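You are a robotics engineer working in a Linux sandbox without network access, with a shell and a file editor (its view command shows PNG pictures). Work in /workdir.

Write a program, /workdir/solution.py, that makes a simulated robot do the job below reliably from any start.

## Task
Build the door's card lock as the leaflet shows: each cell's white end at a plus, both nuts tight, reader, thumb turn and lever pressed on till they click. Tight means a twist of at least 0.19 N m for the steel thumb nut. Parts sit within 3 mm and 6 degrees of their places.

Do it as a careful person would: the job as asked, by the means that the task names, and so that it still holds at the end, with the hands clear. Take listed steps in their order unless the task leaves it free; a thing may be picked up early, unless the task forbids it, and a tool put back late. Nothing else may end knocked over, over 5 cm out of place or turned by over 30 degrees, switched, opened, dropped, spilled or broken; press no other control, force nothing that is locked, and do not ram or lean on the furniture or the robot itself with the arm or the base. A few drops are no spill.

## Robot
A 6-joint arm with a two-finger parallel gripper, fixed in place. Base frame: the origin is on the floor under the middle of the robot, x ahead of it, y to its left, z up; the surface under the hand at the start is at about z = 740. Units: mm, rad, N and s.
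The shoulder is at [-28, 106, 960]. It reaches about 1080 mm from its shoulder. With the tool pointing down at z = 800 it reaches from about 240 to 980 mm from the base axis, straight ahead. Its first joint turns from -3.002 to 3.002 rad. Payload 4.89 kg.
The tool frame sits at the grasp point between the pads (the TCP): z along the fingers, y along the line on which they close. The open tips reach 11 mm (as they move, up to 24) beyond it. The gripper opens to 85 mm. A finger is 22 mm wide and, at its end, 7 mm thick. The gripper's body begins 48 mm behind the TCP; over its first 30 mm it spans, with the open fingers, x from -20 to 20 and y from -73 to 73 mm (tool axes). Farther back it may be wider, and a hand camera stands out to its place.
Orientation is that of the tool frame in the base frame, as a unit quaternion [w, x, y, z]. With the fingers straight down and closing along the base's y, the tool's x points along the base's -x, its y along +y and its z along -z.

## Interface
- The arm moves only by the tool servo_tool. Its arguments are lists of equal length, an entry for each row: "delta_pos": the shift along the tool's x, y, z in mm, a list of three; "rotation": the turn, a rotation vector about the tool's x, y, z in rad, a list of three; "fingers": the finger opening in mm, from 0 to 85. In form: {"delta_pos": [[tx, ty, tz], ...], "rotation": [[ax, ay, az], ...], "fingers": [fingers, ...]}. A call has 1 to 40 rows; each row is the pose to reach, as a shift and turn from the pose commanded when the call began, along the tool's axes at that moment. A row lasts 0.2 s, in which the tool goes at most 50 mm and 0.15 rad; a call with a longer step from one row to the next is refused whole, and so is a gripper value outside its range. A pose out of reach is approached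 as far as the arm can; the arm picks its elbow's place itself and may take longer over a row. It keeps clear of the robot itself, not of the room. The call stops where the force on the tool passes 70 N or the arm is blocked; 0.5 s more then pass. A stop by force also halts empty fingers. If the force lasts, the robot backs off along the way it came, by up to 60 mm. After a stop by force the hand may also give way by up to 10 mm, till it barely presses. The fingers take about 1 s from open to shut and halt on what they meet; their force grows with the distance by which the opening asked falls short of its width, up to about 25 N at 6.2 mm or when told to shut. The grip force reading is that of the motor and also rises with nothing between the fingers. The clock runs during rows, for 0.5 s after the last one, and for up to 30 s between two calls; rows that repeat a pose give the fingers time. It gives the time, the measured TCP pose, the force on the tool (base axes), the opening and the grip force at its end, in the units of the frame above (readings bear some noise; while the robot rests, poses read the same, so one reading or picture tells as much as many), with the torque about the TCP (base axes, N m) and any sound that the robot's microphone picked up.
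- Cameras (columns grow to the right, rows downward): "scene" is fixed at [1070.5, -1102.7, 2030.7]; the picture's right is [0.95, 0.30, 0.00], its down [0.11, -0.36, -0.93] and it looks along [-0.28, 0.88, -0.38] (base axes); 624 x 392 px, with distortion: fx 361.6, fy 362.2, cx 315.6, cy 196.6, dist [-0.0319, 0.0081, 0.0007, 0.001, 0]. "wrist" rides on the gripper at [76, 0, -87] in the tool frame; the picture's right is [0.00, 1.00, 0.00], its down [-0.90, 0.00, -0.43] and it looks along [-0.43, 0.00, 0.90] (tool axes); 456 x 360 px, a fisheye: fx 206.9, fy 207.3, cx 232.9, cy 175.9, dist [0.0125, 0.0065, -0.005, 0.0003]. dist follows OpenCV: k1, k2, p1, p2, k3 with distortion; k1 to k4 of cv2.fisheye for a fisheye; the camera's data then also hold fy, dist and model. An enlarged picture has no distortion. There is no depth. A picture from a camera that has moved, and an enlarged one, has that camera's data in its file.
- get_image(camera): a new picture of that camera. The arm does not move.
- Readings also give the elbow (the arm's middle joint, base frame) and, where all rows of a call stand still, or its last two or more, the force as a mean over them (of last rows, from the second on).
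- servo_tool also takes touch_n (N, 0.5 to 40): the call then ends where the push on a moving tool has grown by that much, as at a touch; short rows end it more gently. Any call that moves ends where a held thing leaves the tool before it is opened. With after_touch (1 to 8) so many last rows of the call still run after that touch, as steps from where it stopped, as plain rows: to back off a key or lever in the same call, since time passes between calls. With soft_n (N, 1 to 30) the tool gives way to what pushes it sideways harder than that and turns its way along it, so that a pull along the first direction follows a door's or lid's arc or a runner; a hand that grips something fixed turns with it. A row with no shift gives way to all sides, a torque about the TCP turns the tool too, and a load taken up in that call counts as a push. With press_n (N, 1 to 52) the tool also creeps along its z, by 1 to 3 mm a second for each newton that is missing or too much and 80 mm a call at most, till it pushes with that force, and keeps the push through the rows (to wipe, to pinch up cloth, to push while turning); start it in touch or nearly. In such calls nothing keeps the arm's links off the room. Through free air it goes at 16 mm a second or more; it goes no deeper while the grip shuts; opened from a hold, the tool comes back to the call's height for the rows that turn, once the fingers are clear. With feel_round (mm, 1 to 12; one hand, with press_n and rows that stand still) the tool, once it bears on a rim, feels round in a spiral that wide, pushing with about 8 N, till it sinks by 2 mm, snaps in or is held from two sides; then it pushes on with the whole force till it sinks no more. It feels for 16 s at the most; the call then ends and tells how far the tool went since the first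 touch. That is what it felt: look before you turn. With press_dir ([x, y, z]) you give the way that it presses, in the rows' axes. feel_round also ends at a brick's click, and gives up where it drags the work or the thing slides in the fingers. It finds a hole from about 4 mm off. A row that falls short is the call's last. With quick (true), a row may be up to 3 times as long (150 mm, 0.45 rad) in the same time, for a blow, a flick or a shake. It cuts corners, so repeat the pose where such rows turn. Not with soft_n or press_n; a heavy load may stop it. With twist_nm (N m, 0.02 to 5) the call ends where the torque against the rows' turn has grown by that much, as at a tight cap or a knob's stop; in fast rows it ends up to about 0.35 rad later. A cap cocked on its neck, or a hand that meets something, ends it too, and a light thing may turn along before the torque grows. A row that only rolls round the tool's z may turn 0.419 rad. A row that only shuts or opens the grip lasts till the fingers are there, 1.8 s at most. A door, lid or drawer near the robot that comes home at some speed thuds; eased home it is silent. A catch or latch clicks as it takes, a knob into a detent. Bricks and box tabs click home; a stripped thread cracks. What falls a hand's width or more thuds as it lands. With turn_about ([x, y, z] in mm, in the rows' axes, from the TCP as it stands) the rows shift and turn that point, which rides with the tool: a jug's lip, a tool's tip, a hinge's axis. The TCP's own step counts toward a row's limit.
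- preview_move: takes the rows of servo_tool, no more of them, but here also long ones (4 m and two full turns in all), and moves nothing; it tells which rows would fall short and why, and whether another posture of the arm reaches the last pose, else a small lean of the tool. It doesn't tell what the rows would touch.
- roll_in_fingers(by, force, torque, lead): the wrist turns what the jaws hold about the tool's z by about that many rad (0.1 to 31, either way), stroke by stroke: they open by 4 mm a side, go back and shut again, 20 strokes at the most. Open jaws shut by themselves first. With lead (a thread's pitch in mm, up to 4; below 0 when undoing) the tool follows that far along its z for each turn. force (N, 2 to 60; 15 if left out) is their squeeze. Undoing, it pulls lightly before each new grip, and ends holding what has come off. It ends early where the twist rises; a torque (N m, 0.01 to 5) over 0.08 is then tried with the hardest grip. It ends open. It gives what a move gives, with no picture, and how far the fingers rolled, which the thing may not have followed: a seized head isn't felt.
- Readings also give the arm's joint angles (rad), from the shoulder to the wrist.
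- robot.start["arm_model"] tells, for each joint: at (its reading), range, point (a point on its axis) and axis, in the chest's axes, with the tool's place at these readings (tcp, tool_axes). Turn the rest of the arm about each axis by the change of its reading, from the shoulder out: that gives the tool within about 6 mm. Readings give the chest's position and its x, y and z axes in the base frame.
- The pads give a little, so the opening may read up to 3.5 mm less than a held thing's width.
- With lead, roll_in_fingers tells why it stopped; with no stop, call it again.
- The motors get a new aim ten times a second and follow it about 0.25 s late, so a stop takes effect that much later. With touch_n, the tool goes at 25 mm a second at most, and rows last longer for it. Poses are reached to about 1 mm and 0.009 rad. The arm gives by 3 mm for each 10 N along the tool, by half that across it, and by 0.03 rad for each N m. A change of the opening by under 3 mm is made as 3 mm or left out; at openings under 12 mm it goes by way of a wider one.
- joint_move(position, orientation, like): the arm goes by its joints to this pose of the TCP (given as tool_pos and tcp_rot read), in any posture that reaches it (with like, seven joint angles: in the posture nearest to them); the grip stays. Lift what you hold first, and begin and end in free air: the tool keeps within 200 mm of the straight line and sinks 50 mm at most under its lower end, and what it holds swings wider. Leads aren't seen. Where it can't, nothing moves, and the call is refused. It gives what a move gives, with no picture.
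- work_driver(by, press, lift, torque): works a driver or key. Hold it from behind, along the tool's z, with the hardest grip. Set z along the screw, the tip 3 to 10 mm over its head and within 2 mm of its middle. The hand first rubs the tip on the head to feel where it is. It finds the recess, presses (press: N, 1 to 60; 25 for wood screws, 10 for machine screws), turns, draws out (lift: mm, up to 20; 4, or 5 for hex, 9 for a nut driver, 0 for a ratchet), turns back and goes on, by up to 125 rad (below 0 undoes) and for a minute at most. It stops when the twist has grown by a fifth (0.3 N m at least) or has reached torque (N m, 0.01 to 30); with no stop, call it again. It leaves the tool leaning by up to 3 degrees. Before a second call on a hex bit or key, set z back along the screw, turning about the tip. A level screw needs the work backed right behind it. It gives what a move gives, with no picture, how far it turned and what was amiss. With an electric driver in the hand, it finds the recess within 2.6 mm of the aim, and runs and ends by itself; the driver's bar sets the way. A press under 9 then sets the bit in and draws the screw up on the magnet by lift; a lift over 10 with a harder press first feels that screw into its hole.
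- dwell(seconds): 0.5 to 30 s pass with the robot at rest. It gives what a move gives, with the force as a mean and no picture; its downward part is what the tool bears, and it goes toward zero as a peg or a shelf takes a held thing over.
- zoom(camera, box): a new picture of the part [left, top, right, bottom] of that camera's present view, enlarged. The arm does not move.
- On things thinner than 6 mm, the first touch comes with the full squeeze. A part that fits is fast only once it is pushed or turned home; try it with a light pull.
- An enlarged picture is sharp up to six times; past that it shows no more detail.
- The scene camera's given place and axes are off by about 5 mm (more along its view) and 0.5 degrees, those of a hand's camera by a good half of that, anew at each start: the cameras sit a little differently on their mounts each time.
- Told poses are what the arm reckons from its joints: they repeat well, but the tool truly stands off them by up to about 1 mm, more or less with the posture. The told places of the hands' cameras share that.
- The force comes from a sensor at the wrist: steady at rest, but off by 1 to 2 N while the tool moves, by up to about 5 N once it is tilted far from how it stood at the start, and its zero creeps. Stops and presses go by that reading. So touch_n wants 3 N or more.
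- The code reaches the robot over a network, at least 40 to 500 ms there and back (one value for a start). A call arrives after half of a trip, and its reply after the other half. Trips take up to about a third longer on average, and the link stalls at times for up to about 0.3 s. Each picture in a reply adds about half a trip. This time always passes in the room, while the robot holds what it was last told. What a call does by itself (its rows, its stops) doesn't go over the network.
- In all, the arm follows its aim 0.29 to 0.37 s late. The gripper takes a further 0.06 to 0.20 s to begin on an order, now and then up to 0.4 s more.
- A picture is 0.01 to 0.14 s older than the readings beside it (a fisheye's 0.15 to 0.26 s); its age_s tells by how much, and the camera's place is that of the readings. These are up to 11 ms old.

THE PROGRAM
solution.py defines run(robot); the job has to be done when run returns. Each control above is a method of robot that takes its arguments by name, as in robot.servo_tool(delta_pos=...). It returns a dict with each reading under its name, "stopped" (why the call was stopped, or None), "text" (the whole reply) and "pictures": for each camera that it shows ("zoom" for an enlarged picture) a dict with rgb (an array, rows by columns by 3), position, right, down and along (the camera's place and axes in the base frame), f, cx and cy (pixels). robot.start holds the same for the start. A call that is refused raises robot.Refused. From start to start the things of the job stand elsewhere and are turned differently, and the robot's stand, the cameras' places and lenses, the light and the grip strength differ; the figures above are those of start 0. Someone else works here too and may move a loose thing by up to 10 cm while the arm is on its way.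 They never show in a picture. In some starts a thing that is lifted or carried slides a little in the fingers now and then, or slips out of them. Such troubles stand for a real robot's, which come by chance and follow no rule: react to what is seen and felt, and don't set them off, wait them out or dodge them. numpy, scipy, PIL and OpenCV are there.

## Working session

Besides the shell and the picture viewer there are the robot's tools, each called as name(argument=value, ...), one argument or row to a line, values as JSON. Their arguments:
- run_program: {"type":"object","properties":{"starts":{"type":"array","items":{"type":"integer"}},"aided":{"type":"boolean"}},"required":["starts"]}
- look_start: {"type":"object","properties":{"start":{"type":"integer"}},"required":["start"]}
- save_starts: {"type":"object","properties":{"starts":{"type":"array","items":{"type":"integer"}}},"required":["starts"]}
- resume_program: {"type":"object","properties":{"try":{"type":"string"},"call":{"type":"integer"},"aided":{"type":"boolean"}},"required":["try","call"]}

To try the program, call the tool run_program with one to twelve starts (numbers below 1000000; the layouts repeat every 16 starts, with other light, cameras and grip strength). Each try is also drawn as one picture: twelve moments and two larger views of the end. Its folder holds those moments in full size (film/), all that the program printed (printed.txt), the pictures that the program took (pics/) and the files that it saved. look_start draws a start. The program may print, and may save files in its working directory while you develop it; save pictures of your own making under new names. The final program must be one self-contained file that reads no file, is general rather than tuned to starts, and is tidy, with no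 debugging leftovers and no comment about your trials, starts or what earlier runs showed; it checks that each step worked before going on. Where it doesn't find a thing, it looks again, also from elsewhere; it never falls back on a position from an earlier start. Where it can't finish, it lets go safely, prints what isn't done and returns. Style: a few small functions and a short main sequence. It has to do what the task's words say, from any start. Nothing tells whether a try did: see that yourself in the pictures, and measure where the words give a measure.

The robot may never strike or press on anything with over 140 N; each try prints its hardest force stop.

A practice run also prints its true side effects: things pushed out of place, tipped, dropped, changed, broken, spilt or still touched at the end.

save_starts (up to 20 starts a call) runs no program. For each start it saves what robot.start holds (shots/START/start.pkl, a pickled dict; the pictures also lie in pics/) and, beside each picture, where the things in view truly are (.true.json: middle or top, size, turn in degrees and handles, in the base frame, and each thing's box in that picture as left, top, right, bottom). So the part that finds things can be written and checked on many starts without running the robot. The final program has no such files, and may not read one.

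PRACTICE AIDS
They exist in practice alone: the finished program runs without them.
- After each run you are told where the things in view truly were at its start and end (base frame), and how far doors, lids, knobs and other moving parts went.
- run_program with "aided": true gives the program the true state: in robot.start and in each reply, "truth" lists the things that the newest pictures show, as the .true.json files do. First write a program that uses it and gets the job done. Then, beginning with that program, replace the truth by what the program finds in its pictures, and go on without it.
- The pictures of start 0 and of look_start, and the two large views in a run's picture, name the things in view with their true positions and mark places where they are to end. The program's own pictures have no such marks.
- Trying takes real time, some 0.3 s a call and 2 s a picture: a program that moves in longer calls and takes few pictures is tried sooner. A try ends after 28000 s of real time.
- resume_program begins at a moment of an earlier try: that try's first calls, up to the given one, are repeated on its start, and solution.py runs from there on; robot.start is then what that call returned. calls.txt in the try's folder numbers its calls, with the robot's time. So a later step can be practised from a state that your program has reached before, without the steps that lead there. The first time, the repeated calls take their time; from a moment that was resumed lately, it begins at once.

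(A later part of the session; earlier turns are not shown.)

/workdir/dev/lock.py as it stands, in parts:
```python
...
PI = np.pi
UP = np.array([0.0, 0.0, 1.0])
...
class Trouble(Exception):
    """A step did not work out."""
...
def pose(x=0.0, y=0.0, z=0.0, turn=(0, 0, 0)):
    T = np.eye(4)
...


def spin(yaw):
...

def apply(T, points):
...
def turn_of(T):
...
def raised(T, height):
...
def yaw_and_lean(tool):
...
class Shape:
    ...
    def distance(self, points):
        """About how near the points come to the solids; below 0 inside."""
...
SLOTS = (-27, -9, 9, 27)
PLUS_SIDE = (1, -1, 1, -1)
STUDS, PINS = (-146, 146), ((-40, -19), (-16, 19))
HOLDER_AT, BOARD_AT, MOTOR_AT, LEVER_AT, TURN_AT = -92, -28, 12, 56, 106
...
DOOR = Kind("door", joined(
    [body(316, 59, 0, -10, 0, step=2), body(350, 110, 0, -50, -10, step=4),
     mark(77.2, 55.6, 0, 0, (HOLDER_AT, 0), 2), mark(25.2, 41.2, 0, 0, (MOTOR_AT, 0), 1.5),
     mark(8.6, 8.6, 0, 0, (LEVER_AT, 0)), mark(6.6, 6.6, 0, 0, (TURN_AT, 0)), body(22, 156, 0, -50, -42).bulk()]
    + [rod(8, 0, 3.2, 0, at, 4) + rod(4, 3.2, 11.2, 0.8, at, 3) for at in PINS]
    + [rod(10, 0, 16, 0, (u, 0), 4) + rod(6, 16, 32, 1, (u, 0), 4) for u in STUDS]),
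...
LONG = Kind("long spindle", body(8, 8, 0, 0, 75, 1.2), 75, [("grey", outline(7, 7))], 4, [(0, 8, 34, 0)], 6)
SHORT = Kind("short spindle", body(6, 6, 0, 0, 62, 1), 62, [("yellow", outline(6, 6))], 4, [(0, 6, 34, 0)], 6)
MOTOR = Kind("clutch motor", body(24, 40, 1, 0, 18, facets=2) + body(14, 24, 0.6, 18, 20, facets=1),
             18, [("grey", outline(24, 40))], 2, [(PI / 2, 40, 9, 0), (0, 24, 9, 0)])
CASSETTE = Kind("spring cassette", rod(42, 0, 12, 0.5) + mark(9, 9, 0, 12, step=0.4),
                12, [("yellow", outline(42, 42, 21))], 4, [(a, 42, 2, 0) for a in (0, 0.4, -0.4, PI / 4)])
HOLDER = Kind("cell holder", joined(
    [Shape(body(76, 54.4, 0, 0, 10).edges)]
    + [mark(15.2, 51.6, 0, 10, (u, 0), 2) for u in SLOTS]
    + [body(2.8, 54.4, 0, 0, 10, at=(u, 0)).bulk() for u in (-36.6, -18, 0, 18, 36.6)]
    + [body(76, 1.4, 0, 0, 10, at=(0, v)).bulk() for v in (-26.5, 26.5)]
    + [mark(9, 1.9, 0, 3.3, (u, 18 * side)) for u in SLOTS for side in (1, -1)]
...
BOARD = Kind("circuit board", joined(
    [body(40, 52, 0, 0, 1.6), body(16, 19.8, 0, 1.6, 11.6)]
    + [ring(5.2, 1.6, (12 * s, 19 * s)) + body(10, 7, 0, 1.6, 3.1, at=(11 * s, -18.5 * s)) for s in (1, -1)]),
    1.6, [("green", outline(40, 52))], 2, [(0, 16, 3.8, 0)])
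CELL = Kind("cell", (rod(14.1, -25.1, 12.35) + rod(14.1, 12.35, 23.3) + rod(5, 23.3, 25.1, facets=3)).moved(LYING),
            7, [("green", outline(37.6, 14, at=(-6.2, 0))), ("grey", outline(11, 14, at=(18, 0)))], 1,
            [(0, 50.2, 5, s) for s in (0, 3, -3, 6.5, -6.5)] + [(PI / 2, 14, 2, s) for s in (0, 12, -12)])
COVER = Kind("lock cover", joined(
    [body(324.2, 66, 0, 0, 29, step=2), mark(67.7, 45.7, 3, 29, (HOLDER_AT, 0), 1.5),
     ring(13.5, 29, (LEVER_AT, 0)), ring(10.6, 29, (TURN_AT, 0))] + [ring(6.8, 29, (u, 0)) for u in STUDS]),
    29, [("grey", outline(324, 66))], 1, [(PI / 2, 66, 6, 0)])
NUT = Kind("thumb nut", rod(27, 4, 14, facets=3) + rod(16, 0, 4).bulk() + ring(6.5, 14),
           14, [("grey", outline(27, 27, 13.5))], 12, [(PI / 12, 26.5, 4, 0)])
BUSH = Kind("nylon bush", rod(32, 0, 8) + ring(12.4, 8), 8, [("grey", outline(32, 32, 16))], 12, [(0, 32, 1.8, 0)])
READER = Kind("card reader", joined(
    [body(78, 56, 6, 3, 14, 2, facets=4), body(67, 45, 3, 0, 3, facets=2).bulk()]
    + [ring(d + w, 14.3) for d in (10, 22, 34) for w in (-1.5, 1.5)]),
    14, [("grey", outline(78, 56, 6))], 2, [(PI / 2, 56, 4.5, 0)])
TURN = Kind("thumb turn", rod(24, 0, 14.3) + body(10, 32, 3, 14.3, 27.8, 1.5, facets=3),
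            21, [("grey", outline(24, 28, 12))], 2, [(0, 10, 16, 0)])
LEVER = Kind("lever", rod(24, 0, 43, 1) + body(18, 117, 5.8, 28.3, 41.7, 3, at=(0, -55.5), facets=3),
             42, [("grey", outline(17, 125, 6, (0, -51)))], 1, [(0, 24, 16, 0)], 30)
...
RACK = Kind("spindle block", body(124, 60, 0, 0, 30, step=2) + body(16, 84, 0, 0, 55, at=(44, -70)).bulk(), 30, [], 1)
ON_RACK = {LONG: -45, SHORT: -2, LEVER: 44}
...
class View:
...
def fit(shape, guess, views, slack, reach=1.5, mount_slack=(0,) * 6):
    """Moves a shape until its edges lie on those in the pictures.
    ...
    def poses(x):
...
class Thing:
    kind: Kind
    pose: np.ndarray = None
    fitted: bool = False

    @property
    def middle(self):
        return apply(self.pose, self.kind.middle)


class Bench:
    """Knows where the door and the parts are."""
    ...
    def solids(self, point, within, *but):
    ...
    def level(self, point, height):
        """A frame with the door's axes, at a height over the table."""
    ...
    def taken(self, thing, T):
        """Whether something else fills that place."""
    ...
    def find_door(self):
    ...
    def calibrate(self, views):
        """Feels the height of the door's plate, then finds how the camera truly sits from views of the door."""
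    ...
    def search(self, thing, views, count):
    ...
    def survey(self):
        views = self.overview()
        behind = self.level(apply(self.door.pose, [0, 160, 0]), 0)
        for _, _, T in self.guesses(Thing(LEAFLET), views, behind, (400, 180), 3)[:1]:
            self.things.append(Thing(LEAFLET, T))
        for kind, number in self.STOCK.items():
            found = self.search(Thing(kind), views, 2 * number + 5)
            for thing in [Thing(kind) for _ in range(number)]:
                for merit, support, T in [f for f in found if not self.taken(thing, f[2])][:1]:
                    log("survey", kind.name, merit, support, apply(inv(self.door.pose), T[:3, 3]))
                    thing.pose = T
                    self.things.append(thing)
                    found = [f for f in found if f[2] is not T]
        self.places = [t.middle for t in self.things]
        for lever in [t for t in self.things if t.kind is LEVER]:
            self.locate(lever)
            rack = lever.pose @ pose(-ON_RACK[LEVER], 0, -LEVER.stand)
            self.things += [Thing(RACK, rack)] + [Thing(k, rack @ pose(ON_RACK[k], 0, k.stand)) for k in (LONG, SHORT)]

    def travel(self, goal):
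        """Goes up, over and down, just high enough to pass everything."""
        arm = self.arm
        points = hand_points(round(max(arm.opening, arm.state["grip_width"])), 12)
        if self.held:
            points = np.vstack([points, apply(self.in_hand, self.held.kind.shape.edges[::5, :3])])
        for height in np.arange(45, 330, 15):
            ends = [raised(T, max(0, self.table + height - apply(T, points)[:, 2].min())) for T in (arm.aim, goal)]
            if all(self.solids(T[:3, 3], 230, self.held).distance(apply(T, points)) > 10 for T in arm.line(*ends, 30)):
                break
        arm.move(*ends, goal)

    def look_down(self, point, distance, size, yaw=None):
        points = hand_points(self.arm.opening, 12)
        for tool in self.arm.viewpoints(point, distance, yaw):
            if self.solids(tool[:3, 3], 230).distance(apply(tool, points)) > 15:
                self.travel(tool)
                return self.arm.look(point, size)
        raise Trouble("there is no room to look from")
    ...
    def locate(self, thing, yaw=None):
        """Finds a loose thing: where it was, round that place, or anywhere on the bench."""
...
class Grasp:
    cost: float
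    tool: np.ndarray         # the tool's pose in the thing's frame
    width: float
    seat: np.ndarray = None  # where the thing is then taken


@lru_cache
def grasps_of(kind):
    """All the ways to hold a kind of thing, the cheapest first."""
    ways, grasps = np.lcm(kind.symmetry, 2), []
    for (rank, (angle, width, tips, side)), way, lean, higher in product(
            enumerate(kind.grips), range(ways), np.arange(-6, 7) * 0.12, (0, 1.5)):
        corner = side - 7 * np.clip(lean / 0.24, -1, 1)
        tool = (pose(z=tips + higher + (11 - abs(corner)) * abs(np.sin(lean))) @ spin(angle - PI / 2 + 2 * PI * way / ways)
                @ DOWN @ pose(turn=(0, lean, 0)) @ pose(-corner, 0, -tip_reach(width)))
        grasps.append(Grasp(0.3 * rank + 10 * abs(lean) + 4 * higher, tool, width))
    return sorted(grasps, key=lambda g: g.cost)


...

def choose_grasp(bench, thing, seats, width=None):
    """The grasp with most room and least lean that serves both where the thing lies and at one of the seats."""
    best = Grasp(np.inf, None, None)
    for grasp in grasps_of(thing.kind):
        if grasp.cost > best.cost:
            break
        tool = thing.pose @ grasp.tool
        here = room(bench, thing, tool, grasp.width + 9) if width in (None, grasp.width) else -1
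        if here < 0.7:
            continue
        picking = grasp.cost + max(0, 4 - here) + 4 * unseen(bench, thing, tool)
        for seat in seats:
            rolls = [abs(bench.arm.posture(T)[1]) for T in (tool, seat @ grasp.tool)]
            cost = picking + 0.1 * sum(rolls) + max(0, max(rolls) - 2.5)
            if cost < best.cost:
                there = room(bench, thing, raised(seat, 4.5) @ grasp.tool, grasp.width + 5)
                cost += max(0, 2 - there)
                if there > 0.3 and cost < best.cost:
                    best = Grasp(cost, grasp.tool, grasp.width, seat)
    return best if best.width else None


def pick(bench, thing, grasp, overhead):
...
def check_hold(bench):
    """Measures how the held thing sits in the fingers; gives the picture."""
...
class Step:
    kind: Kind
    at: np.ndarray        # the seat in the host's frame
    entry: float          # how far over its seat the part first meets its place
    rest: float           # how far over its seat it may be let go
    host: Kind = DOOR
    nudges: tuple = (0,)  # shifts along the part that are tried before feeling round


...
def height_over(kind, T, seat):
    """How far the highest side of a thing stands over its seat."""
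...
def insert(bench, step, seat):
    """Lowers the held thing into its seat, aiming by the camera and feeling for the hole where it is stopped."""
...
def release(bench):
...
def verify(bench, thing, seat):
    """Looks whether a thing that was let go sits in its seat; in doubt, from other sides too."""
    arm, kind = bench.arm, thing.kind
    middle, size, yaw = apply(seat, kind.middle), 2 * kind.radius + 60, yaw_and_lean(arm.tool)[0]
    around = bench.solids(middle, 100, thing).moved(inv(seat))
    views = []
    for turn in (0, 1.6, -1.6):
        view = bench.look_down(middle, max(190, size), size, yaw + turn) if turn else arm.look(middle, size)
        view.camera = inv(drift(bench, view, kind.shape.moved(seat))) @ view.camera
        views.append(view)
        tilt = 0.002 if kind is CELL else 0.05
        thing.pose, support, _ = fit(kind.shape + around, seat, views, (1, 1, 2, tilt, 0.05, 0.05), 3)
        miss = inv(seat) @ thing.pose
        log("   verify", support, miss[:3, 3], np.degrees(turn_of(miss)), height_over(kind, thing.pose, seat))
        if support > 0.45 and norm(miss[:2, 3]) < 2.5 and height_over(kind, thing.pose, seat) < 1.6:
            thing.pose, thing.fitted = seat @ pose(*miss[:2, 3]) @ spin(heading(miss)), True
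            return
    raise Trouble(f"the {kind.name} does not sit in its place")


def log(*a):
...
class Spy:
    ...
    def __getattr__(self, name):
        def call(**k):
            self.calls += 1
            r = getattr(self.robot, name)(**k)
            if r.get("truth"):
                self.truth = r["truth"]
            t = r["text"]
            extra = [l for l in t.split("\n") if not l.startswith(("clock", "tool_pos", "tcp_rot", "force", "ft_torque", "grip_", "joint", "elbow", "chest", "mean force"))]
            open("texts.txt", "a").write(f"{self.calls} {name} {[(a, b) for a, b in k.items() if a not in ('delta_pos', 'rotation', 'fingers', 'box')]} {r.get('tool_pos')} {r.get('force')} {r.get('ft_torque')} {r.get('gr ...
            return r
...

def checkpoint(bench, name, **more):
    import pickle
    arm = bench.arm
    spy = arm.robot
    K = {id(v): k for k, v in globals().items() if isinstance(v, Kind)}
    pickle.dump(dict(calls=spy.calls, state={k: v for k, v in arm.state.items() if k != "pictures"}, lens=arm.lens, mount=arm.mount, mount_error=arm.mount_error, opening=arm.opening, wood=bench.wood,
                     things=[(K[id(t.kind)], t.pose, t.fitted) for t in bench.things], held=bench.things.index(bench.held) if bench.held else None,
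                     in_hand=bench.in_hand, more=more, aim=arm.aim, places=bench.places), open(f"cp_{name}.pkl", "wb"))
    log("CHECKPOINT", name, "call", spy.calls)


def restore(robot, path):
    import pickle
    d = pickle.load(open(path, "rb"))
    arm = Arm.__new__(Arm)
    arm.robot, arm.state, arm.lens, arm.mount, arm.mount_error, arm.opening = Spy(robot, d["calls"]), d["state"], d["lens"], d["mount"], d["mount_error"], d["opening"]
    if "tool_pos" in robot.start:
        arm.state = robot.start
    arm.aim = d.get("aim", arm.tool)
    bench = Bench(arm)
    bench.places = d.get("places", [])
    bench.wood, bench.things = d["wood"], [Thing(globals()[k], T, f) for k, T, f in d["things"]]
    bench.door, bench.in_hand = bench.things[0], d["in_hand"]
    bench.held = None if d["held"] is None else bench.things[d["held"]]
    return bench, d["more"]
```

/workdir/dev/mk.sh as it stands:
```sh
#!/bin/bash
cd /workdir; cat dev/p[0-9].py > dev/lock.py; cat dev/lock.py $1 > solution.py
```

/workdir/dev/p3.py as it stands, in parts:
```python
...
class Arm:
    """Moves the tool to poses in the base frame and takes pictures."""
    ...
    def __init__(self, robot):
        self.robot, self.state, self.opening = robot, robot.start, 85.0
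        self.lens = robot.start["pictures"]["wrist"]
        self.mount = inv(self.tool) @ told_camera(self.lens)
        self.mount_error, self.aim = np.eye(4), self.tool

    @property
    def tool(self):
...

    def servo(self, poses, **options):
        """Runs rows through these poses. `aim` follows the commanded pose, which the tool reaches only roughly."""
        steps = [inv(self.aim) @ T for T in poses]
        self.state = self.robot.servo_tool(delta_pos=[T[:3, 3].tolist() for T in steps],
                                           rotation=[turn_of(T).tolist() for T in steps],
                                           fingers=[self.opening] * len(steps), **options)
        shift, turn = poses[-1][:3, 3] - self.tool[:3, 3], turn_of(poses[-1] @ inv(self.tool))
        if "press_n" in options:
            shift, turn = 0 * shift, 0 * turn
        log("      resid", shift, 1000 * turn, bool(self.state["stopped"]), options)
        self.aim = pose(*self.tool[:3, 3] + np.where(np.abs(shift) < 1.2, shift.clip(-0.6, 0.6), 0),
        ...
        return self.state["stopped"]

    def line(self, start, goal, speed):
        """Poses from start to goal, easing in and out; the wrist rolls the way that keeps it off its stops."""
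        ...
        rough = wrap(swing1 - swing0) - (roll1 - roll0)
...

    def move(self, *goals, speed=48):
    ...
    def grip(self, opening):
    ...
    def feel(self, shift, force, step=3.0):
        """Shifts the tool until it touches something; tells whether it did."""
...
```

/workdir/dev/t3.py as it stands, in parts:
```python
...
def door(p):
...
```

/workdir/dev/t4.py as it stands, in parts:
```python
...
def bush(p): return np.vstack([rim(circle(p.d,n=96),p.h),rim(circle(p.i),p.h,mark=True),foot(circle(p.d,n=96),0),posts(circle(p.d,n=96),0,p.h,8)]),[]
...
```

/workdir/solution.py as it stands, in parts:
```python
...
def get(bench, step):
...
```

```bash
cd /workdir && cat runs/022_start7/log.txt | grep -v -e drift -e resid | cut -c1-330; grep resid runs/022_start7/log.txt | cut -c1-100 | head -70; grep -i -e sound -e click runs/022_start7/texts.txt | cut -c1-400
```

```text
CHECKPOINT 13 call 267
inspect nylon bush 1.00 [-0.29  0.09  0.04]
grasp [ 0.  -0.  25.4] 7.33 -30.02
pregrasp nylon bush 0.98 [-0.02 -0.05 -0.48] z -0.45 tilt 0.04
   grip 31.60 32 [-0.4, -0.1, 0.1] [ 0.68  0.18 -0.45]
   hold 0.94 [-0.15 -0.06 -0.17] [ 0.03 -0.16 -0.03] 31.60
   hold 0.92 [ 0.04 -0.02 -0.06] [-0.05 -0.04  0.  ] 31.60
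   miss [-0.92 -0.13 29.03] [0.36 0.1  0.21] [-0.4, -0.4, 0.4] 876.10
   miss [-0.67  0.02 -0.27] [0.36 0.1  0.21] [-0.1, -0.1, 0.8] 881.60
   miss [-0.67  0.02 -0.27] [0.36 0.1  0.21] [-0.1, -0.1, 0.8] 881.60
   hold 0.91 [ 0.01 -0.07 -0.01] [-0.11 -0.06  0.15] 31.60
   height -0.25
   verify 0.94 [-0.11 -0.03 -0.21] [0.38 0.16 0.13] -0.10
CHECKPOINT 14 call 284
inspect card reader 1.00 [0.1  0.2  0.04]
grasp [ 0.   0.  24.4] -87.38 -90.02
pregrasp card reader 0.98 [ 0.   -0.02 -0.07] z -0.05 tilt 0.01
   grip 56.10 56 [-0.5, 0.0, 1.3] [ 0.17  0.43 -0.45]
   hold 0.94 [ 0.1  -0.03  0.06] [-0.01 -0.01 -0.2 ] 56.10
   hold 0.90 [ 0.04  0.01 -0.02] [ 0.05 -0.02  0.08] 56.10
   miss [-0.32  0.24  5.4 ] [-0.11 -0.08  0.15] [0.0, 0.0, 0.4] 919.90
   miss [-0.12  0.24  1.1 ] [-0.11 -0.08  0.15] [-1.0, -0.1, 1.3] 922.40
   miss [-0.12  0.24  1.1 ] [-0.11 -0.08  0.15] [-1.0, -0.1, 1.3] 922.40
   hold 0.90 [0.   0.02 0.01] [0.05 0.02 0.04] 56.10
   height 1.33
PRESS 10 [-0.02 -0.06  0.14] [-2.0, -0.3, -0.8] ["joints allow a turn about the tool's z of: [1.571, -4.363]", 'heard: snap', "stopped in row 9: the force on the tool changed by as much as was asked; the commanded pose now lies on the row's line, as far along as the tool got"] ["joints allow a turn about the tool's z of", 'chest
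PRESS 16 [-0.02 -0.06  0.14] [-1.1, 0.1, 0.9] ["joints allow a turn about the tool's z of: [1.571, -4.363]", "stopped in row 14: the force on the tool changed by as much as was asked; the commanded pose now lies on the row's line, as far along as the tool got"] ["joints allow a turn about the tool's z of", 'chest position', 'che
PRESS 24 [-0.12 -0.06  0.04] [-0.8, 0.1, 1.3] ["joints allow a turn about the tool's z of: [1.571, -4.363]", "stopped in row 17: the force on the tool changed by as much as was asked; the commanded pose now lies on the row's line, as far along as the tool got"] ["joints allow a turn about the tool's z of", 'chest position', 'che
PRESS 34 [-0.09  0.11 -1.86] [-7.8, 1.1, 27.9] ["joints allow a turn about the tool's z of: [1.571, -4.363]"] ["joints allow a turn about the tool's z of", 'chest position', 'chest axes', 'pictures']
   hold 0.80 [-0.69  0.06 -0.43] [-0.2  -0.33  0.46] 56.10
   verify 0.97 [-0.04  0.05 -0.35] [-0.06 -0.27  0.15] -0.14
CHECKPOINT 15 call 306
inspect thumb turn 0.69 [-0.17  0.08  0.05]
   again 0.69 [-0.17  0.08  0.05]
grasp [ 0.    0.   40.51] -7.20 -0.02
pregrasp thumb turn 0.87 [ 0.19 -0.32  0.13] z 0.17 tilt 0.28
   grip 9.90 10 [-0.1, -0.1, -0.2] [-0.58  0.17 -0.01]
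   hold 0.88 [ 0.02 -0.1  -0.03] [ 0.08 -0.11 -0.07] 9.90
   hold 0.87 [0.01 0.01 0.  ] [ 0.01  0.07 -0.04] 9.90
   miss [ 0.26  0.03 16.31] [ 0.24  0.21 -0.17] [-0.6, -0.1, 0.3] 978.70
   miss [-0.43 -0.55  1.2 ] [ 0.12  0.21 -0.17] [-0.6, -0.8, 1.3] 982.40
   miss [-0.43 -0.55  1.2 ] [ 0.12  0.21 -0.17] [-0.6, -0.8, 1.3] 982.40
   hold 0.81 [-0.01 -0.02 -0.02] [-0.07  0.04 -0.04] 9.90
   height 1.61
PRESS 10 [ 0.05 -0.27  1.68] [-0.5, -0.5, 2.0] ["joints allow a turn about the tool's z of: [3.491, -2.443]", "stopped in row 9: the force on the tool changed by as much as was asked; the commanded pose now lies on the row's line, as far along as the tool got"] ["joints allow a turn about the tool's z of", 'chest position', 'che
PRESS 16 [-0.15  0.05  0.58] [-1.7, 0.3, 0.8] ["joints allow a turn about the tool's z of: [3.491, -2.443]", 'heard: snap', "stopped in row 14: the force on the tool changed by as much as was asked; the commanded pose now lies on the row's line, as far along as the tool got"] ["joints allow a turn about the tool's z of", 'chest 
PRESS 24 [-0.25 -0.13 -0.72] [-0.9, 0.3, 1.1] ["joints allow a turn about the tool's z of: [3.491, -2.443]", "stopped in row 22: the force on the tool changed by as much as was asked; the commanded pose now lies on the row's line, as far along as the tool got"] ["joints allow a turn about the tool's z of", 'chest position', 'che
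PRESS 34 [-0.25 -0.05 -0.72] [-10.0, 5.9, 31.9] ["joints allow a turn about the tool's z of: [3.491, -2.443]"] ["joints allow a turn about the tool's z of", 'chest position', 'chest axes', 'pictures']
   hold 0.85 [-0.31  0.01 -0.25] [-0.1  -0.23  0.03] 9.90
   verify 0.72 [-0.69 -0.17  0.43] [-0.34  0.08 -0.12] 0.53
CHECKPOINT 16 call 328
inspect lever 0.74 [-0.34  0.19 -0.  ]
   again 0.74 [-0.34  0.19 -0.  ]
grasp [ 0.  -0.  40.3] 8.63 -0.02
pregrasp lever 0.85 [ 0.1  -0.14 -0.09] z 29.87 tilt 0.11
   grip 24.10 24 [-0.3, -0.4, 1.0] [-0.42 -0.65 -0.33]
   hold 0.88 [0.19 0.04 0.04] [-0.02  0.02  0.29] 24.10
   hold 0.86 [0.12 0.   0.04] [-0.02 -0.06 -0.  ] 24.10
   miss [ 0.25  0.51 20.41] [ 0.04 -0.4  -0.08] [-0.5, -0.1, -0.9] 1039.20
   miss [0.44 0.31 1.21] [ 0.04 -0.4  -0.08] [-0.9, 0.0, 0.5] 1043.40
   miss [0.44 0.31 1.21] [ 0.04 -0.4  -0.08] [-0.9, 0.0, 0.5] 1043.40
   hold 0.85 [ 0.03 -0.03 -0.05] [-0.04  0.05  0.04] 24.10
   height 1.53
PRESS 10 [0.27 0.1  1.32] [-0.5, -0.2, 1.1] ["joints allow a turn about the tool's z of: [3.491, -2.618]", "stopped in row 9: the force on the tool changed by as much as was asked; the commanded pose now lies on the row's line, as far along as the tool got"] ["joints allow a turn about the tool's z of", 'chest position', 'chest 
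PRESS 16 [ 0.01 -0.36 -0.47] [-2.2, 0.1, -1.2] ["joints allow a turn about the tool's z of: [3.491, -2.618]", 'heard: snap', "stopped in row 14: the force on the tool changed by as much as was asked; the commanded pose now lies on the row's line, as far along as the tool got"] ["joints allow a turn about the tool's z of", 'chest
PRESS 24 [ 0.19  0.9  -6.28] [-3.5, 0.6, 15.2] ["joints allow a turn about the tool's z of: [3.491, -2.618]"] ["joints allow a turn about the tool's z of", 'chest position', 'chest axes', 'pictures']
PRESS 34 [  0.1    1.24 -16.58] [-1.3, 1.5, 23.8] ["joints allow a turn about the tool's z of: [3.491, -2.618]"] ["joints allow a turn about the tool's z of", 'chest position', 'chest axes', 'pictures']
   hold 0.40 [-0.01 -0.87 -0.04] [-0.06  0.09 -0.11] 24.10
   slid? 0.43 [ 4.35 -0.99 -0.26] [ 0.28 10.3   0.6 ]
   verify 0.85 [0.11 0.43 0.6 ] [-0.17  0.02 -0.12] 0.93
CHECKPOINT end call 350
      resid [ 0.   0.  -0.1] [0. 0. 0.] False {}
      resid [ 0.11 -0.32  0.14] [-0. -0.  0.] False {}
      resid [ 0.94 -0.13  0.53] [ 0.27 -3.98 -0.12] False {}
      resid [-0.    0.7   0.05] [-0.34 -3.65 -3.73] False {}
      resid [ 0.7  -0.1  -0.35] [-0.34 -3.65 -3.73] False {'touch_n': 5}
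      resid [ 0.6  -0.1  -0.45] [-0.34 -3.65 -3.73] False {}
      resid [ 0.   -0.4  -0.15] [-0.34 -3.65 -3.73] False {}
      resid [-0.76 -0.42  0.01] [ 1.95  5.42 -5.  ] False {}
      resid [-0.18 -0.91 -0.02] [ 1.61  6.38 -3.75] False {}
      resid [-0.18 -0.3  -0.75] [ 1.61  6.   -3.75] False {'touch_n': 4}
      resid [-0.28 -0.5   0.6 ] [ 1.61  6.   -3.75] False {}
      resid [-0.08 -0.4   0.2 ] [ 1.61  6.   -3.75] False {}
      resid [-0.43  0.11 -0.66] [-2.44 -1.42 -0.  ] False {}
      resid [-0.3  -0.08 -0.58] [-2.87 -0.2  -2.32] False {}
      resid [-0.52 -0.09 -0.65] [-2.72 -0.15 -2.47] False {}
      resid [-0.42 -0.19 -0.25] [-2.72 -0.15 -2.47] False {'touch_n': 5}
      resid [-0.42 -0.19 -0.45] [-1.34  1.29 -2.47] False {}
      resid [-0.32 -0.19 -0.45] [-1.34  1.29 -2.47] False {}
      resid [ 0.18 -0.4   0.47] [ 1.06 -1.19 -4.11] False {}
      resid [-0.29 -0.36  0.6 ] [ 1.38 -2.   -2.61] False {}
      resid [-0.29 -0.16 -1.5 ] [ 1.38 -2.   -2.61] True {'touch_n': 4}
      resid [ -0.09  -0.06 -13.  ] [ 1.37  0.82 -2.61] True {'touch_n': 10}
      resid [ -0.09  -0.06 -14.  ] [ 1.37  0.82 -2.61] True {'touch_n': 16}
      resid [ -0.09  -0.16 -13.9 ] [ 1.37  0.82 -2.61] True {'touch_n': 24}
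      resid [ -0.29  -0.16 -12.1 ] [ 2.79 -0.59 -2.61] False {'touch_n': 34}
      resid [-0.29 -0.16 -0.1 ] [ 1.38 -2.   -2.61] False {}
      resid [ 0.21 -0.16 12.6 ] [ 4.2  -2.   -2.61] False {}
      resid [-0.78 -0.19 -0.36] [ 2.83  0.   -0.  ] False {}
      resid [-0.72 -0.    0.06] [ 3.24 -3.75  4.35] False {}
      resid [-0.49  0.1  -0.11] [-3.27 -2.59 -5.3 ] False {}
      resid [-0.59 -0.1  -0.01] [-3.27 -2.59 -5.3 ] False {'touch_n': 5}
      resid [-0.59 -0.1  -0.01] [-3.27 -2.59 -5.3 ] False {}
      resid [-0.39 -0.3  -0.41] [-3.27 -2.59 -5.3 ] False {}
      resid [-0.57 -0.27  0.34] [ 1.89 -1.02  3.7 ] False {}
      resid [-0.14 -0.42 -0.3 ] [ 3.69 -4.14  2.88] False {}
      resid [-0.64  0.28 -2.51] [ 3.69 -2.14  2.89] True {'touch_n': 4}
      resid [ -0.8    0.38 -14.  ] [ 3.69 -2.14  2.89] True {'touch_n': 10}
      resid [ -0.2    0.58 -12.9 ] [ 3.69 -0.14  2.89] True {'touch_n': 16}
      resid [ -0.3    0.68 -12.7 ] [3.68 1.86 0.89] True {'touch_n': 24}
      resid [ -0.3   0.6 -14. ] [ 3.68 -0.14  0.89] False {'touch_n': 34}
      resid [-0.4  0.6  0. ] [ 3.68 -0.14  0.89] False {}
      resid [-0.5  0.6 14.7] [ 3.68 -0.14  0.89] False {}
      resid [-0.35  0.27 -0.86] [ 4.  2. -0.] False {}
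      resid [-0.34  0.7  -0.83] [ 2.13 -0.7   0.4 ] False {}
      resid [-0.61  0.48 -1.13] [ 1.85 -1.81 -0.06] False {}
      resid [-0.51  0.58 -0.23] [ 1.85 -1.81 -0.06] False {'touch_n': 5}
      resid [-0.51  0.58 -0.33] [ 1.85 -1.81 -0.06] False {}
      resid [-0.51  0.38 -0.03] [ 1.7   0.19 -0.06] False {}
      resid [-1.06  0.37  0.79] [ 7.59 -0.33  0.82] False {}
      resid [-0.48 -0.05  0.59] [7.04 0.62 1.34] False {}
      resid [-0.28  0.15 -1.62] [6.   0.62 1.34] True {'touch_n': 4}
      resid [ -0.28   0.15 -14.  ] [6.   0.62 1.34] True {'touch_n': 10}
      resid [  0.02   0.05 -12.2 ] [ 2.01 -3.39  1.36] True {'touch_n': 16}
      resid [-1.08  0.15 -8.2 ] [4.   0.62 1.35] False {'touch_n': 24}
      resid [-0.7   0.15 -3.7 ] [1.98 6.61 1.34] False {'touch_n': 34}
      resid [-0.6   0.15  0.  ] [1.98 6.   1.34] False {}
      resid [ 0.6   0.25 11.3 ] [ 8.01 -1.98  1.35] False {}
```

View /workdir/runs/022_start7/film.png

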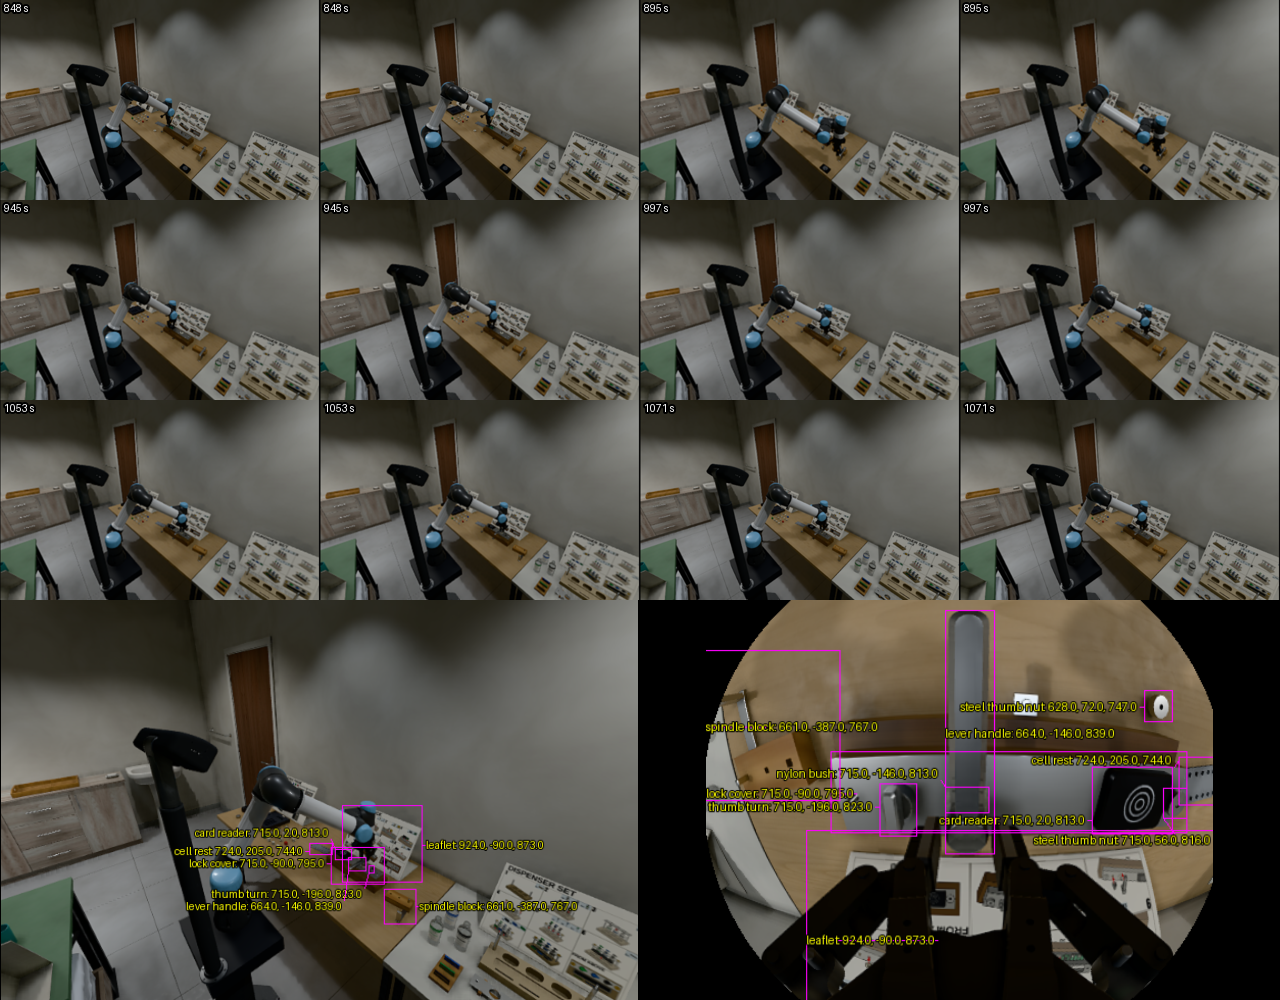

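```bash
cd /workdir
python - <<'EOF'
s=open('dev/p3.py').read()
s=s.replace("""        self.mount_error, self.aim = np.eye(4), self.tool
""","""        self.mount_error, self.aim, self.clicks = np.eye(4), self.tool, 0
""")
a=s.index("    def servo("); b=s.index("    def line(")
s=s[:a]+'''    def call(self, control, **arguments):
        """Runs a control that moves the robot; tells why it stopped, if it did."""
        try:
            self.state = getattr(self.robot, control)(**arguments)
        except self.robot.Refused as refusal:
            raise Trouble(f"a move was refused: {refusal}")
        self.aim = self.tool
        self.clicks += any(line.startswith("heard") and "snap" in line for line in self.state["text"].splitlines())
        return self.state["stopped"]

    def servo(self, poses, **options):
        """Runs rows through these poses. `aim` follows the commanded pose, which the tool reaches only roughly."""
        steps = [inv(self.aim) @ T for T in poses]
        stopped = self.call("servo_tool", delta_pos=[T[:3, 3].tolist() for T in steps],
                            rotation=[turn_of(T).tolist() for T in steps], fingers=[self.opening] * len(steps), **options)
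        shift, turn = poses[-1][:3, 3] - self.tool[:3, 3], turn_of(poses[-1] @ inv(self.tool))
        log("      resid", shift, 1000 * turn, bool(self.state["stopped"]), options)
        if "press_n" not in options:
            shift, turn = (np.where(np.abs(d) < 2 * most, d.clip(-most, most), 0) for d, most in ((shift, 0.7), (turn, 0.006)))
            self.aim = pose(*self.tool[:3, 3] + shift, turn_of(pose(turn=turn) @ self.tool))
        return stopped

'''+s[b:]
open('dev/p3.py','w').write(s)

s=open('dev/p4.py').read()
s=s.replace("""    fitted: bool = False
""","""    fitted: bool = False
    home: np.ndarray = None
""")
a=s.index("        for kind, number in self.STOCK.items():"); b=s.index("    def travel(")
s=s[:a]+'''        for kind, number in self.STOCK.items():
            found = self.search(Thing(kind), views, 2 * number + 5)
            for thing in [Thing(kind, self.door.pose) for _ in range(number)]:
                for merit, support, T in [f for f in found if not self.taken(thing, f[2])][:1]:
                    log("survey", kind.name, merit, support, apply(inv(self.door.pose), T[:3, 3]))
                    thing.pose = T
                self.things.append(thing)
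                found = [f for f in found if f[2] is not thing.pose]
        self.places = [t.middle for t in self.things]
        lever, = self.loose(LEVER)
        self.locate(lever)
        rack = lever.pose @ pose(-ON_RACK[LEVER], 0, -LEVER.stand)
        self.things += [Thing(RACK, rack)] + [Thing(k, rack @ pose(ON_RACK[k], 0, k.stand)) for k in (LONG, SHORT)]

    def loose(self, kind):
        return [t for t in self.things if t.kind is kind and not t.fitted]

    def free_places(self, thing):
        """Poses for a thing on the table, between the places where things lay: within easy reach, with room all round."""
        spots = [(a + b) / 2 for a, b in product(self.places, repeat=2) if a[0] <= b[0]]
        spots = [spot for spot in spots if 380 < norm((spot - self.arm.AXIS)[:2]) < 780]
        foot = thing.kind.shape.edges[::4, :3] * [1, 1, 0] + 2 * UP
        ranked = []
        for spot, way in product(spots, range(4)):
            T = self.level(spot, 0) @ spin(way * PI / 2)
            gap = self.solids(spot, thing.kind.radius + 60, thing).distance(apply(T, foot))
            if gap > 12:
                ranked.append((norm(spot - thing.middle) - 12 * min(gap, 50), spot, T))
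        ranked.sort(key=lambda r: r[0])
        return [T @ spin(turn) for _, _, T in ranked[:16] for turn in ((0, PI / 4) if thing.kind.radius < 40 else (0,))]

'''+s[b:]
open('dev/p4.py','w').write(s)

s=open('dev/p5.py').read()
s=s.replace("""    width: float
    seat: np.ndarray = None  # where the thing is then taken
""","""    width: float
    rough: bool = False      # good for carrying, but not for fitting
    seat: np.ndarray = None  # where the thing is then taken
""")
s=s.replace("""        grasps.append(Grasp(0.3 * rank + 10 * abs(lean) + 4 * higher, tool, width))""","""        rough = (abs(lean) > 0.25 and not kind.stand) or (kind is CELL and angle != 0)
        grasps.append(Grasp(0.3 * rank + 10 * abs(lean) + 4 * higher, tool, width, rough))""")
s=s.replace("def choose_grasp(bench, thing, seats, width=None):","def choose_grasp(bench, thing, seats, rough=False):")
s=s.replace("if width in (None, grasp.width) else -1","if rough or not grasp.rough else -1")
s=s.replace("best = Grasp(cost, grasp.tool, grasp.width, seat)","best = Grasp(cost, grasp.tool, grasp.width, grasp.rough, seat)")
s=s.replace("    thing.pose = T\n    goal = T @ grasp.tool","    thing.pose = thing.home = T\n    goal = T @ grasp.tool")
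s=s.replace("""    host: Kind = DOOR
""","""    finish: callable = None
    host: Kind = DOOR
""")
s=s.replace("""        tilt = 0.002 if kind is CELL else 0.05
        thing.pose, support, _ = fit(kind.shape + around, seat, views, (1, 1, 2, tilt, 0.05, 0.05), 3)""","""        slack = (1, 1, 2, 0.002 if kind is CELL else 0.05, 0.05, 0.05)
        thing.pose, support, _ = max((fit(kind.shape + around, seat @ spin(way), views, slack, 3)
                                      for way in ((0, 0.17, -0.17) if kind is NUT else (0,))), key=lambda f: f[1])""")
s=s.replace("height_over(kind, thing.pose, seat) < 1.6:","height_over(kind, thing.pose, seat) < 1.7:")
open('dev/p5.py','w').write(s)
s=open('dev/p9.py').read()
s=s.replace("""    arm.aim = d.get("aim", arm.tool)
""","""    arm.aim, arm.clicks = d.get("aim", arm.tool), 0
""")
open('dev/p9.py','w').write(s)
EOF
cat > dev/p6.py <<'EOF'


def set_down(bench, seat):
    """Puts the held thing on the table, or back into the block that it stood in."""
    arm, kind = bench.arm, bench.held.kind
    if kind.stand:
        insert(bench, Step(kind, np.eye(4), 24, 3), seat)
    else:
        bench.travel(raised(seat, 12) @ inv(bench.in_hand))
        check_hold(bench)
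        arm.move(raised(seat, 7) @ inv(bench.in_hand), speed=10)
        arm.feel(-12 * UP, 4, 1.5)
    release(bench)


def tighten(bench, step, seat):
    """Screws the held nut down until the twist at the wrist is well over what counts as tight."""
    arm, nut = bench.arm, bench.held
    start, stopped = arm.tool[2, 3], None
    nut.pose, bench.held, arm.opening = arm.tool @ bench.in_hand, None, 40.0
    for _ in range(6):
        stopped = arm.call("roll_in_fingers", by=31, force=15, torque=NUT_TWIST, lead=1)
        log("   rolled", start - arm.tool[2, 3], arm.state["text"].split("fingers rolled")[-1].replace("\n", " "))
        if stopped or start - arm.tool[2, 3] > 8:
            break
    arm.move(raised(arm.aim, 45), speed=25)
    if "torque asked" not in (stopped or ""):
        raise Trouble("the nut does not come tight")


def press_home(bench, step, seat):
    """Presses the held part on until it clicks."""
    arm = bench.arm
    for force in (14, 19, 24):
        if not arm.clicks:
            arm.feel(-(force / 3 + 4) * UP, force, 0.7)
            log("   pressed", force, arm.clicks, (inv(seat) @ arm.tool @ bench.in_hand)[:3, 3], arm.state["force"])
    if not arm.clicks and not arm.feel(6 * UP, 4, 0.5):
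        raise Trouble(f"the {step.kind.name} does not click")
    release(bench)


# ---------------------------------------------------------------- the job

NUT_TWIST = 0.3
STEPS = [
    Step(LONG, pose(LEVER_AT, 0, -30), 30, 3),
    Step(SHORT, pose(TURN_AT, 0, -30), 30, 3),
    Step(MOTOR, pose(MOTOR_AT, 0, -6.8), 7, 2),
    Step(CASSETTE, pose(LEVER_AT), 45, 2),
    Step(HOLDER, pose(HOLDER_AT, 0, -6.8), 7, 4.5),
    Step(BOARD, pose(BOARD_AT, 0, 3.2), 8, 2),
    *[Step(CELL, pose(u, 0, 3.1) @ spin(side * PI / 2), 7, 4.5, host=HOLDER, nudges=(0, 0.7, -0.7, 0))
      for u, side in zip(SLOTS, PLUS_SIDE)],
    Step(COVER, pose(z=-10), 29, 2),
    *[Step(NUT, pose(u, 0, 19), 13, 8.5, tighten) for u in STUDS],
    Step(BUSH, pose(LEVER_AT, 0, 19), 26, 2),
    Step(READER, pose(HOLDER_AT, 0, 16), 3, 2.1, press_home),
    Step(TURN, pose(TURN_AT, 0, 19), 13, 3, press_home),
    Step(LEVER, pose(LEVER_AT, 0, 27), 18, 3, press_home),
]


def seats_of(bench, step):
    host = next(t for t in bench.things if t.kind is step.host)
    return [host.pose @ step.at @ spin(2 * PI * k / step.kind.symmetry) for k in range(step.kind.symmetry)]


def handiest(bench, step):
    """The loose part of a step's kind that is easiest to take."""
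    def cost(thing):
        grasp = choose_grasp(bench, thing, seats_of(bench, step))
        return grasp.cost if grasp else 1e3
    things = bench.loose(step.kind)
    return min(things, key=cost) if len(things) > 1 else things[0]


def take(bench, thing, seats):
    """Picks a part up and gives its seat. A part that lies awkwardly is first moved to a better place."""
    for _ in range(3):
        view = bench.locate(thing)
        grasp = choose_grasp(bench, thing, seats)
        if grasp:
            log("grasp", inv(grasp.tool)[:3, 3], "lean", norm(yaw_and_lean(thing.pose @ grasp.tool)[1]), "cost", grasp.cost)
            pick(bench, thing, grasp, view)
            return grasp.seat
        grasp = choose_grasp(bench, thing, bench.free_places(thing), rough=True)
        if not grasp:
            break
        log("RELOCATE", inv(grasp.tool)[:3, 3], "lean", norm(yaw_and_lean(thing.pose @ grasp.tool)[1]), grasp.seat[:3, 3])
        pick(bench, thing, grasp, view)
        set_down(bench, grasp.seat)
    raise Trouble(f"there is no way to take the {thing.kind.name}")


def clear_hand(bench):
    """After trouble: puts back what the hand still holds, and lifts it clear."""
    arm, thing = bench.arm, bench.held
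    if thing and arm.state["grip_width"] > 3:
        try:
            arm.move(raised(arm.aim, 30), speed=15)
            return set_down(bench, thing.home)
        except Trouble as trouble:
            log("   clear", trouble)
            arm.feel(-100 * UP, 4)
    if thing:
        thing.pose, bench.held = bench.level((arm.tool @ bench.in_hand)[:2, 3], thing.kind.stand), None
    arm.grip(min(85, max(arm.opening, arm.state["grip_width"] + 6)))
    arm.move(raised(arm.aim, 45), speed=25)


def do(bench, step):
    """Fits one part, trying again after trouble."""
    thing = handiest(bench, step)
    for attempt in range(6):
        try:
            seat = take(bench, thing, seats_of(bench, step))
            bench.arm.clicks = 0
            insert(bench, step, seat)
            if step.finish:
                step.finish(bench, step, seat)
            else:
                release(bench)
            return verify(bench, thing, seat)
        except Trouble as trouble:
            print(f"{step.kind.name}, try {attempt + 1}: {trouble}")
            log("TROUBLE", trouble, "call", bench.arm.robot.calls)
            log.after_trouble(bench, thing, trouble)
            clear_hand(bench)
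    raise Trouble(f"the {step.kind.name} could not be fitted")
EOF
cat >> dev/p9.py <<'EOF'


def after_trouble(bench, thing, trouble):
    checkpoint(bench, f"trouble{bench.arm.robot.calls}")
    log("   truth", [(t["name"], t["centre"], t["yaw"], t["tilt"]) for t in bench.arm.robot.truth or [] if thing.kind.name.split()[-1] in t["name"]])


log.after_trouble = after_trouble
EOF
cat > dev/e6.py <<'EOF'


def run(robot):
    import time
    bench = Bench(Arm(Spy(robot)))
    try:
        bench.calibrate(bench.find_door())
        bench.survey()
        for n, step in enumerate(STEPS):
            log("cpu", time.process_time(), time.time() % 10000)
            checkpoint(bench, f"{n}")
            do(bench, step)
        bench.arm.move(raised(bench.arm.aim, 100))
        log("ALL DONE")
    except Trouble as t:
        log("GAVE UP", t)
    checkpoint(bench, "end")
EOF
sed -i 's/^def checkpoint(bench, name, \*\*more):/def checkpoint(bench, name, **more):/' dev/p9.py
python - <<'EOF'
s=open('/workdir/dev/p9.py').read()
s=s.replace("things=[(K[id(t.kind)], t.pose, t.fitted) for t in bench.things]","things=[(K[id(t.kind)], t.pose, t.fitted, t.home) for t in bench.things]")
s=s.replace("[Thing(globals()[k], T, f) for k, T, f in d[\"things\"]]","[Thing(globals()[k], *rest) for k, *rest in d[\"things\"]]")
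s=s.replace("""' | '.join(extra)[:500]""","""' | '.join(l for l in extra if not l.startswith('joints allow'))[:500]""")
open('/workdir/dev/p9.py','w').write(s)
EOF
bash dev/mk.sh dev/e6.py; python -m pyflakes solution.py 2>/dev/null | head; python -c "import solution"; python - <<'EOF'
import sys,time; sys.path.insert(0,'/workdir/dev')
from lock import *
class R: start={}; Refused=Exception
b,_=restore(R,'/workdir/runs/016_start7/cp_0.pkl')
b.places=[t.middle for t in b.things]
for k in (CELL,COVER,MOTOR):
    t=time.time(); th=b.loose(k)[0]; P=b.free_places(th); t1=time.time(); g=choose_grasp(b,th,P,True); print(k.name,len(P),t1-t,time.time()-t1,g and g.seat[:3,3])
EOF
rm -f log.txt
```

```text
cell 32 3.301961660385132 0.8931009769439697 [792.88697546  76.80034035 739.9996069 ]
lock cover 6 2.9679300785064697 0.0518345832824707 [477.80919184 -79.21889928 739.9996069 ]
clutch motor 32 1.4946489334106445 0.1387641429901123 [ 533.55331339 -283.89447302  739.9996069 ]
```

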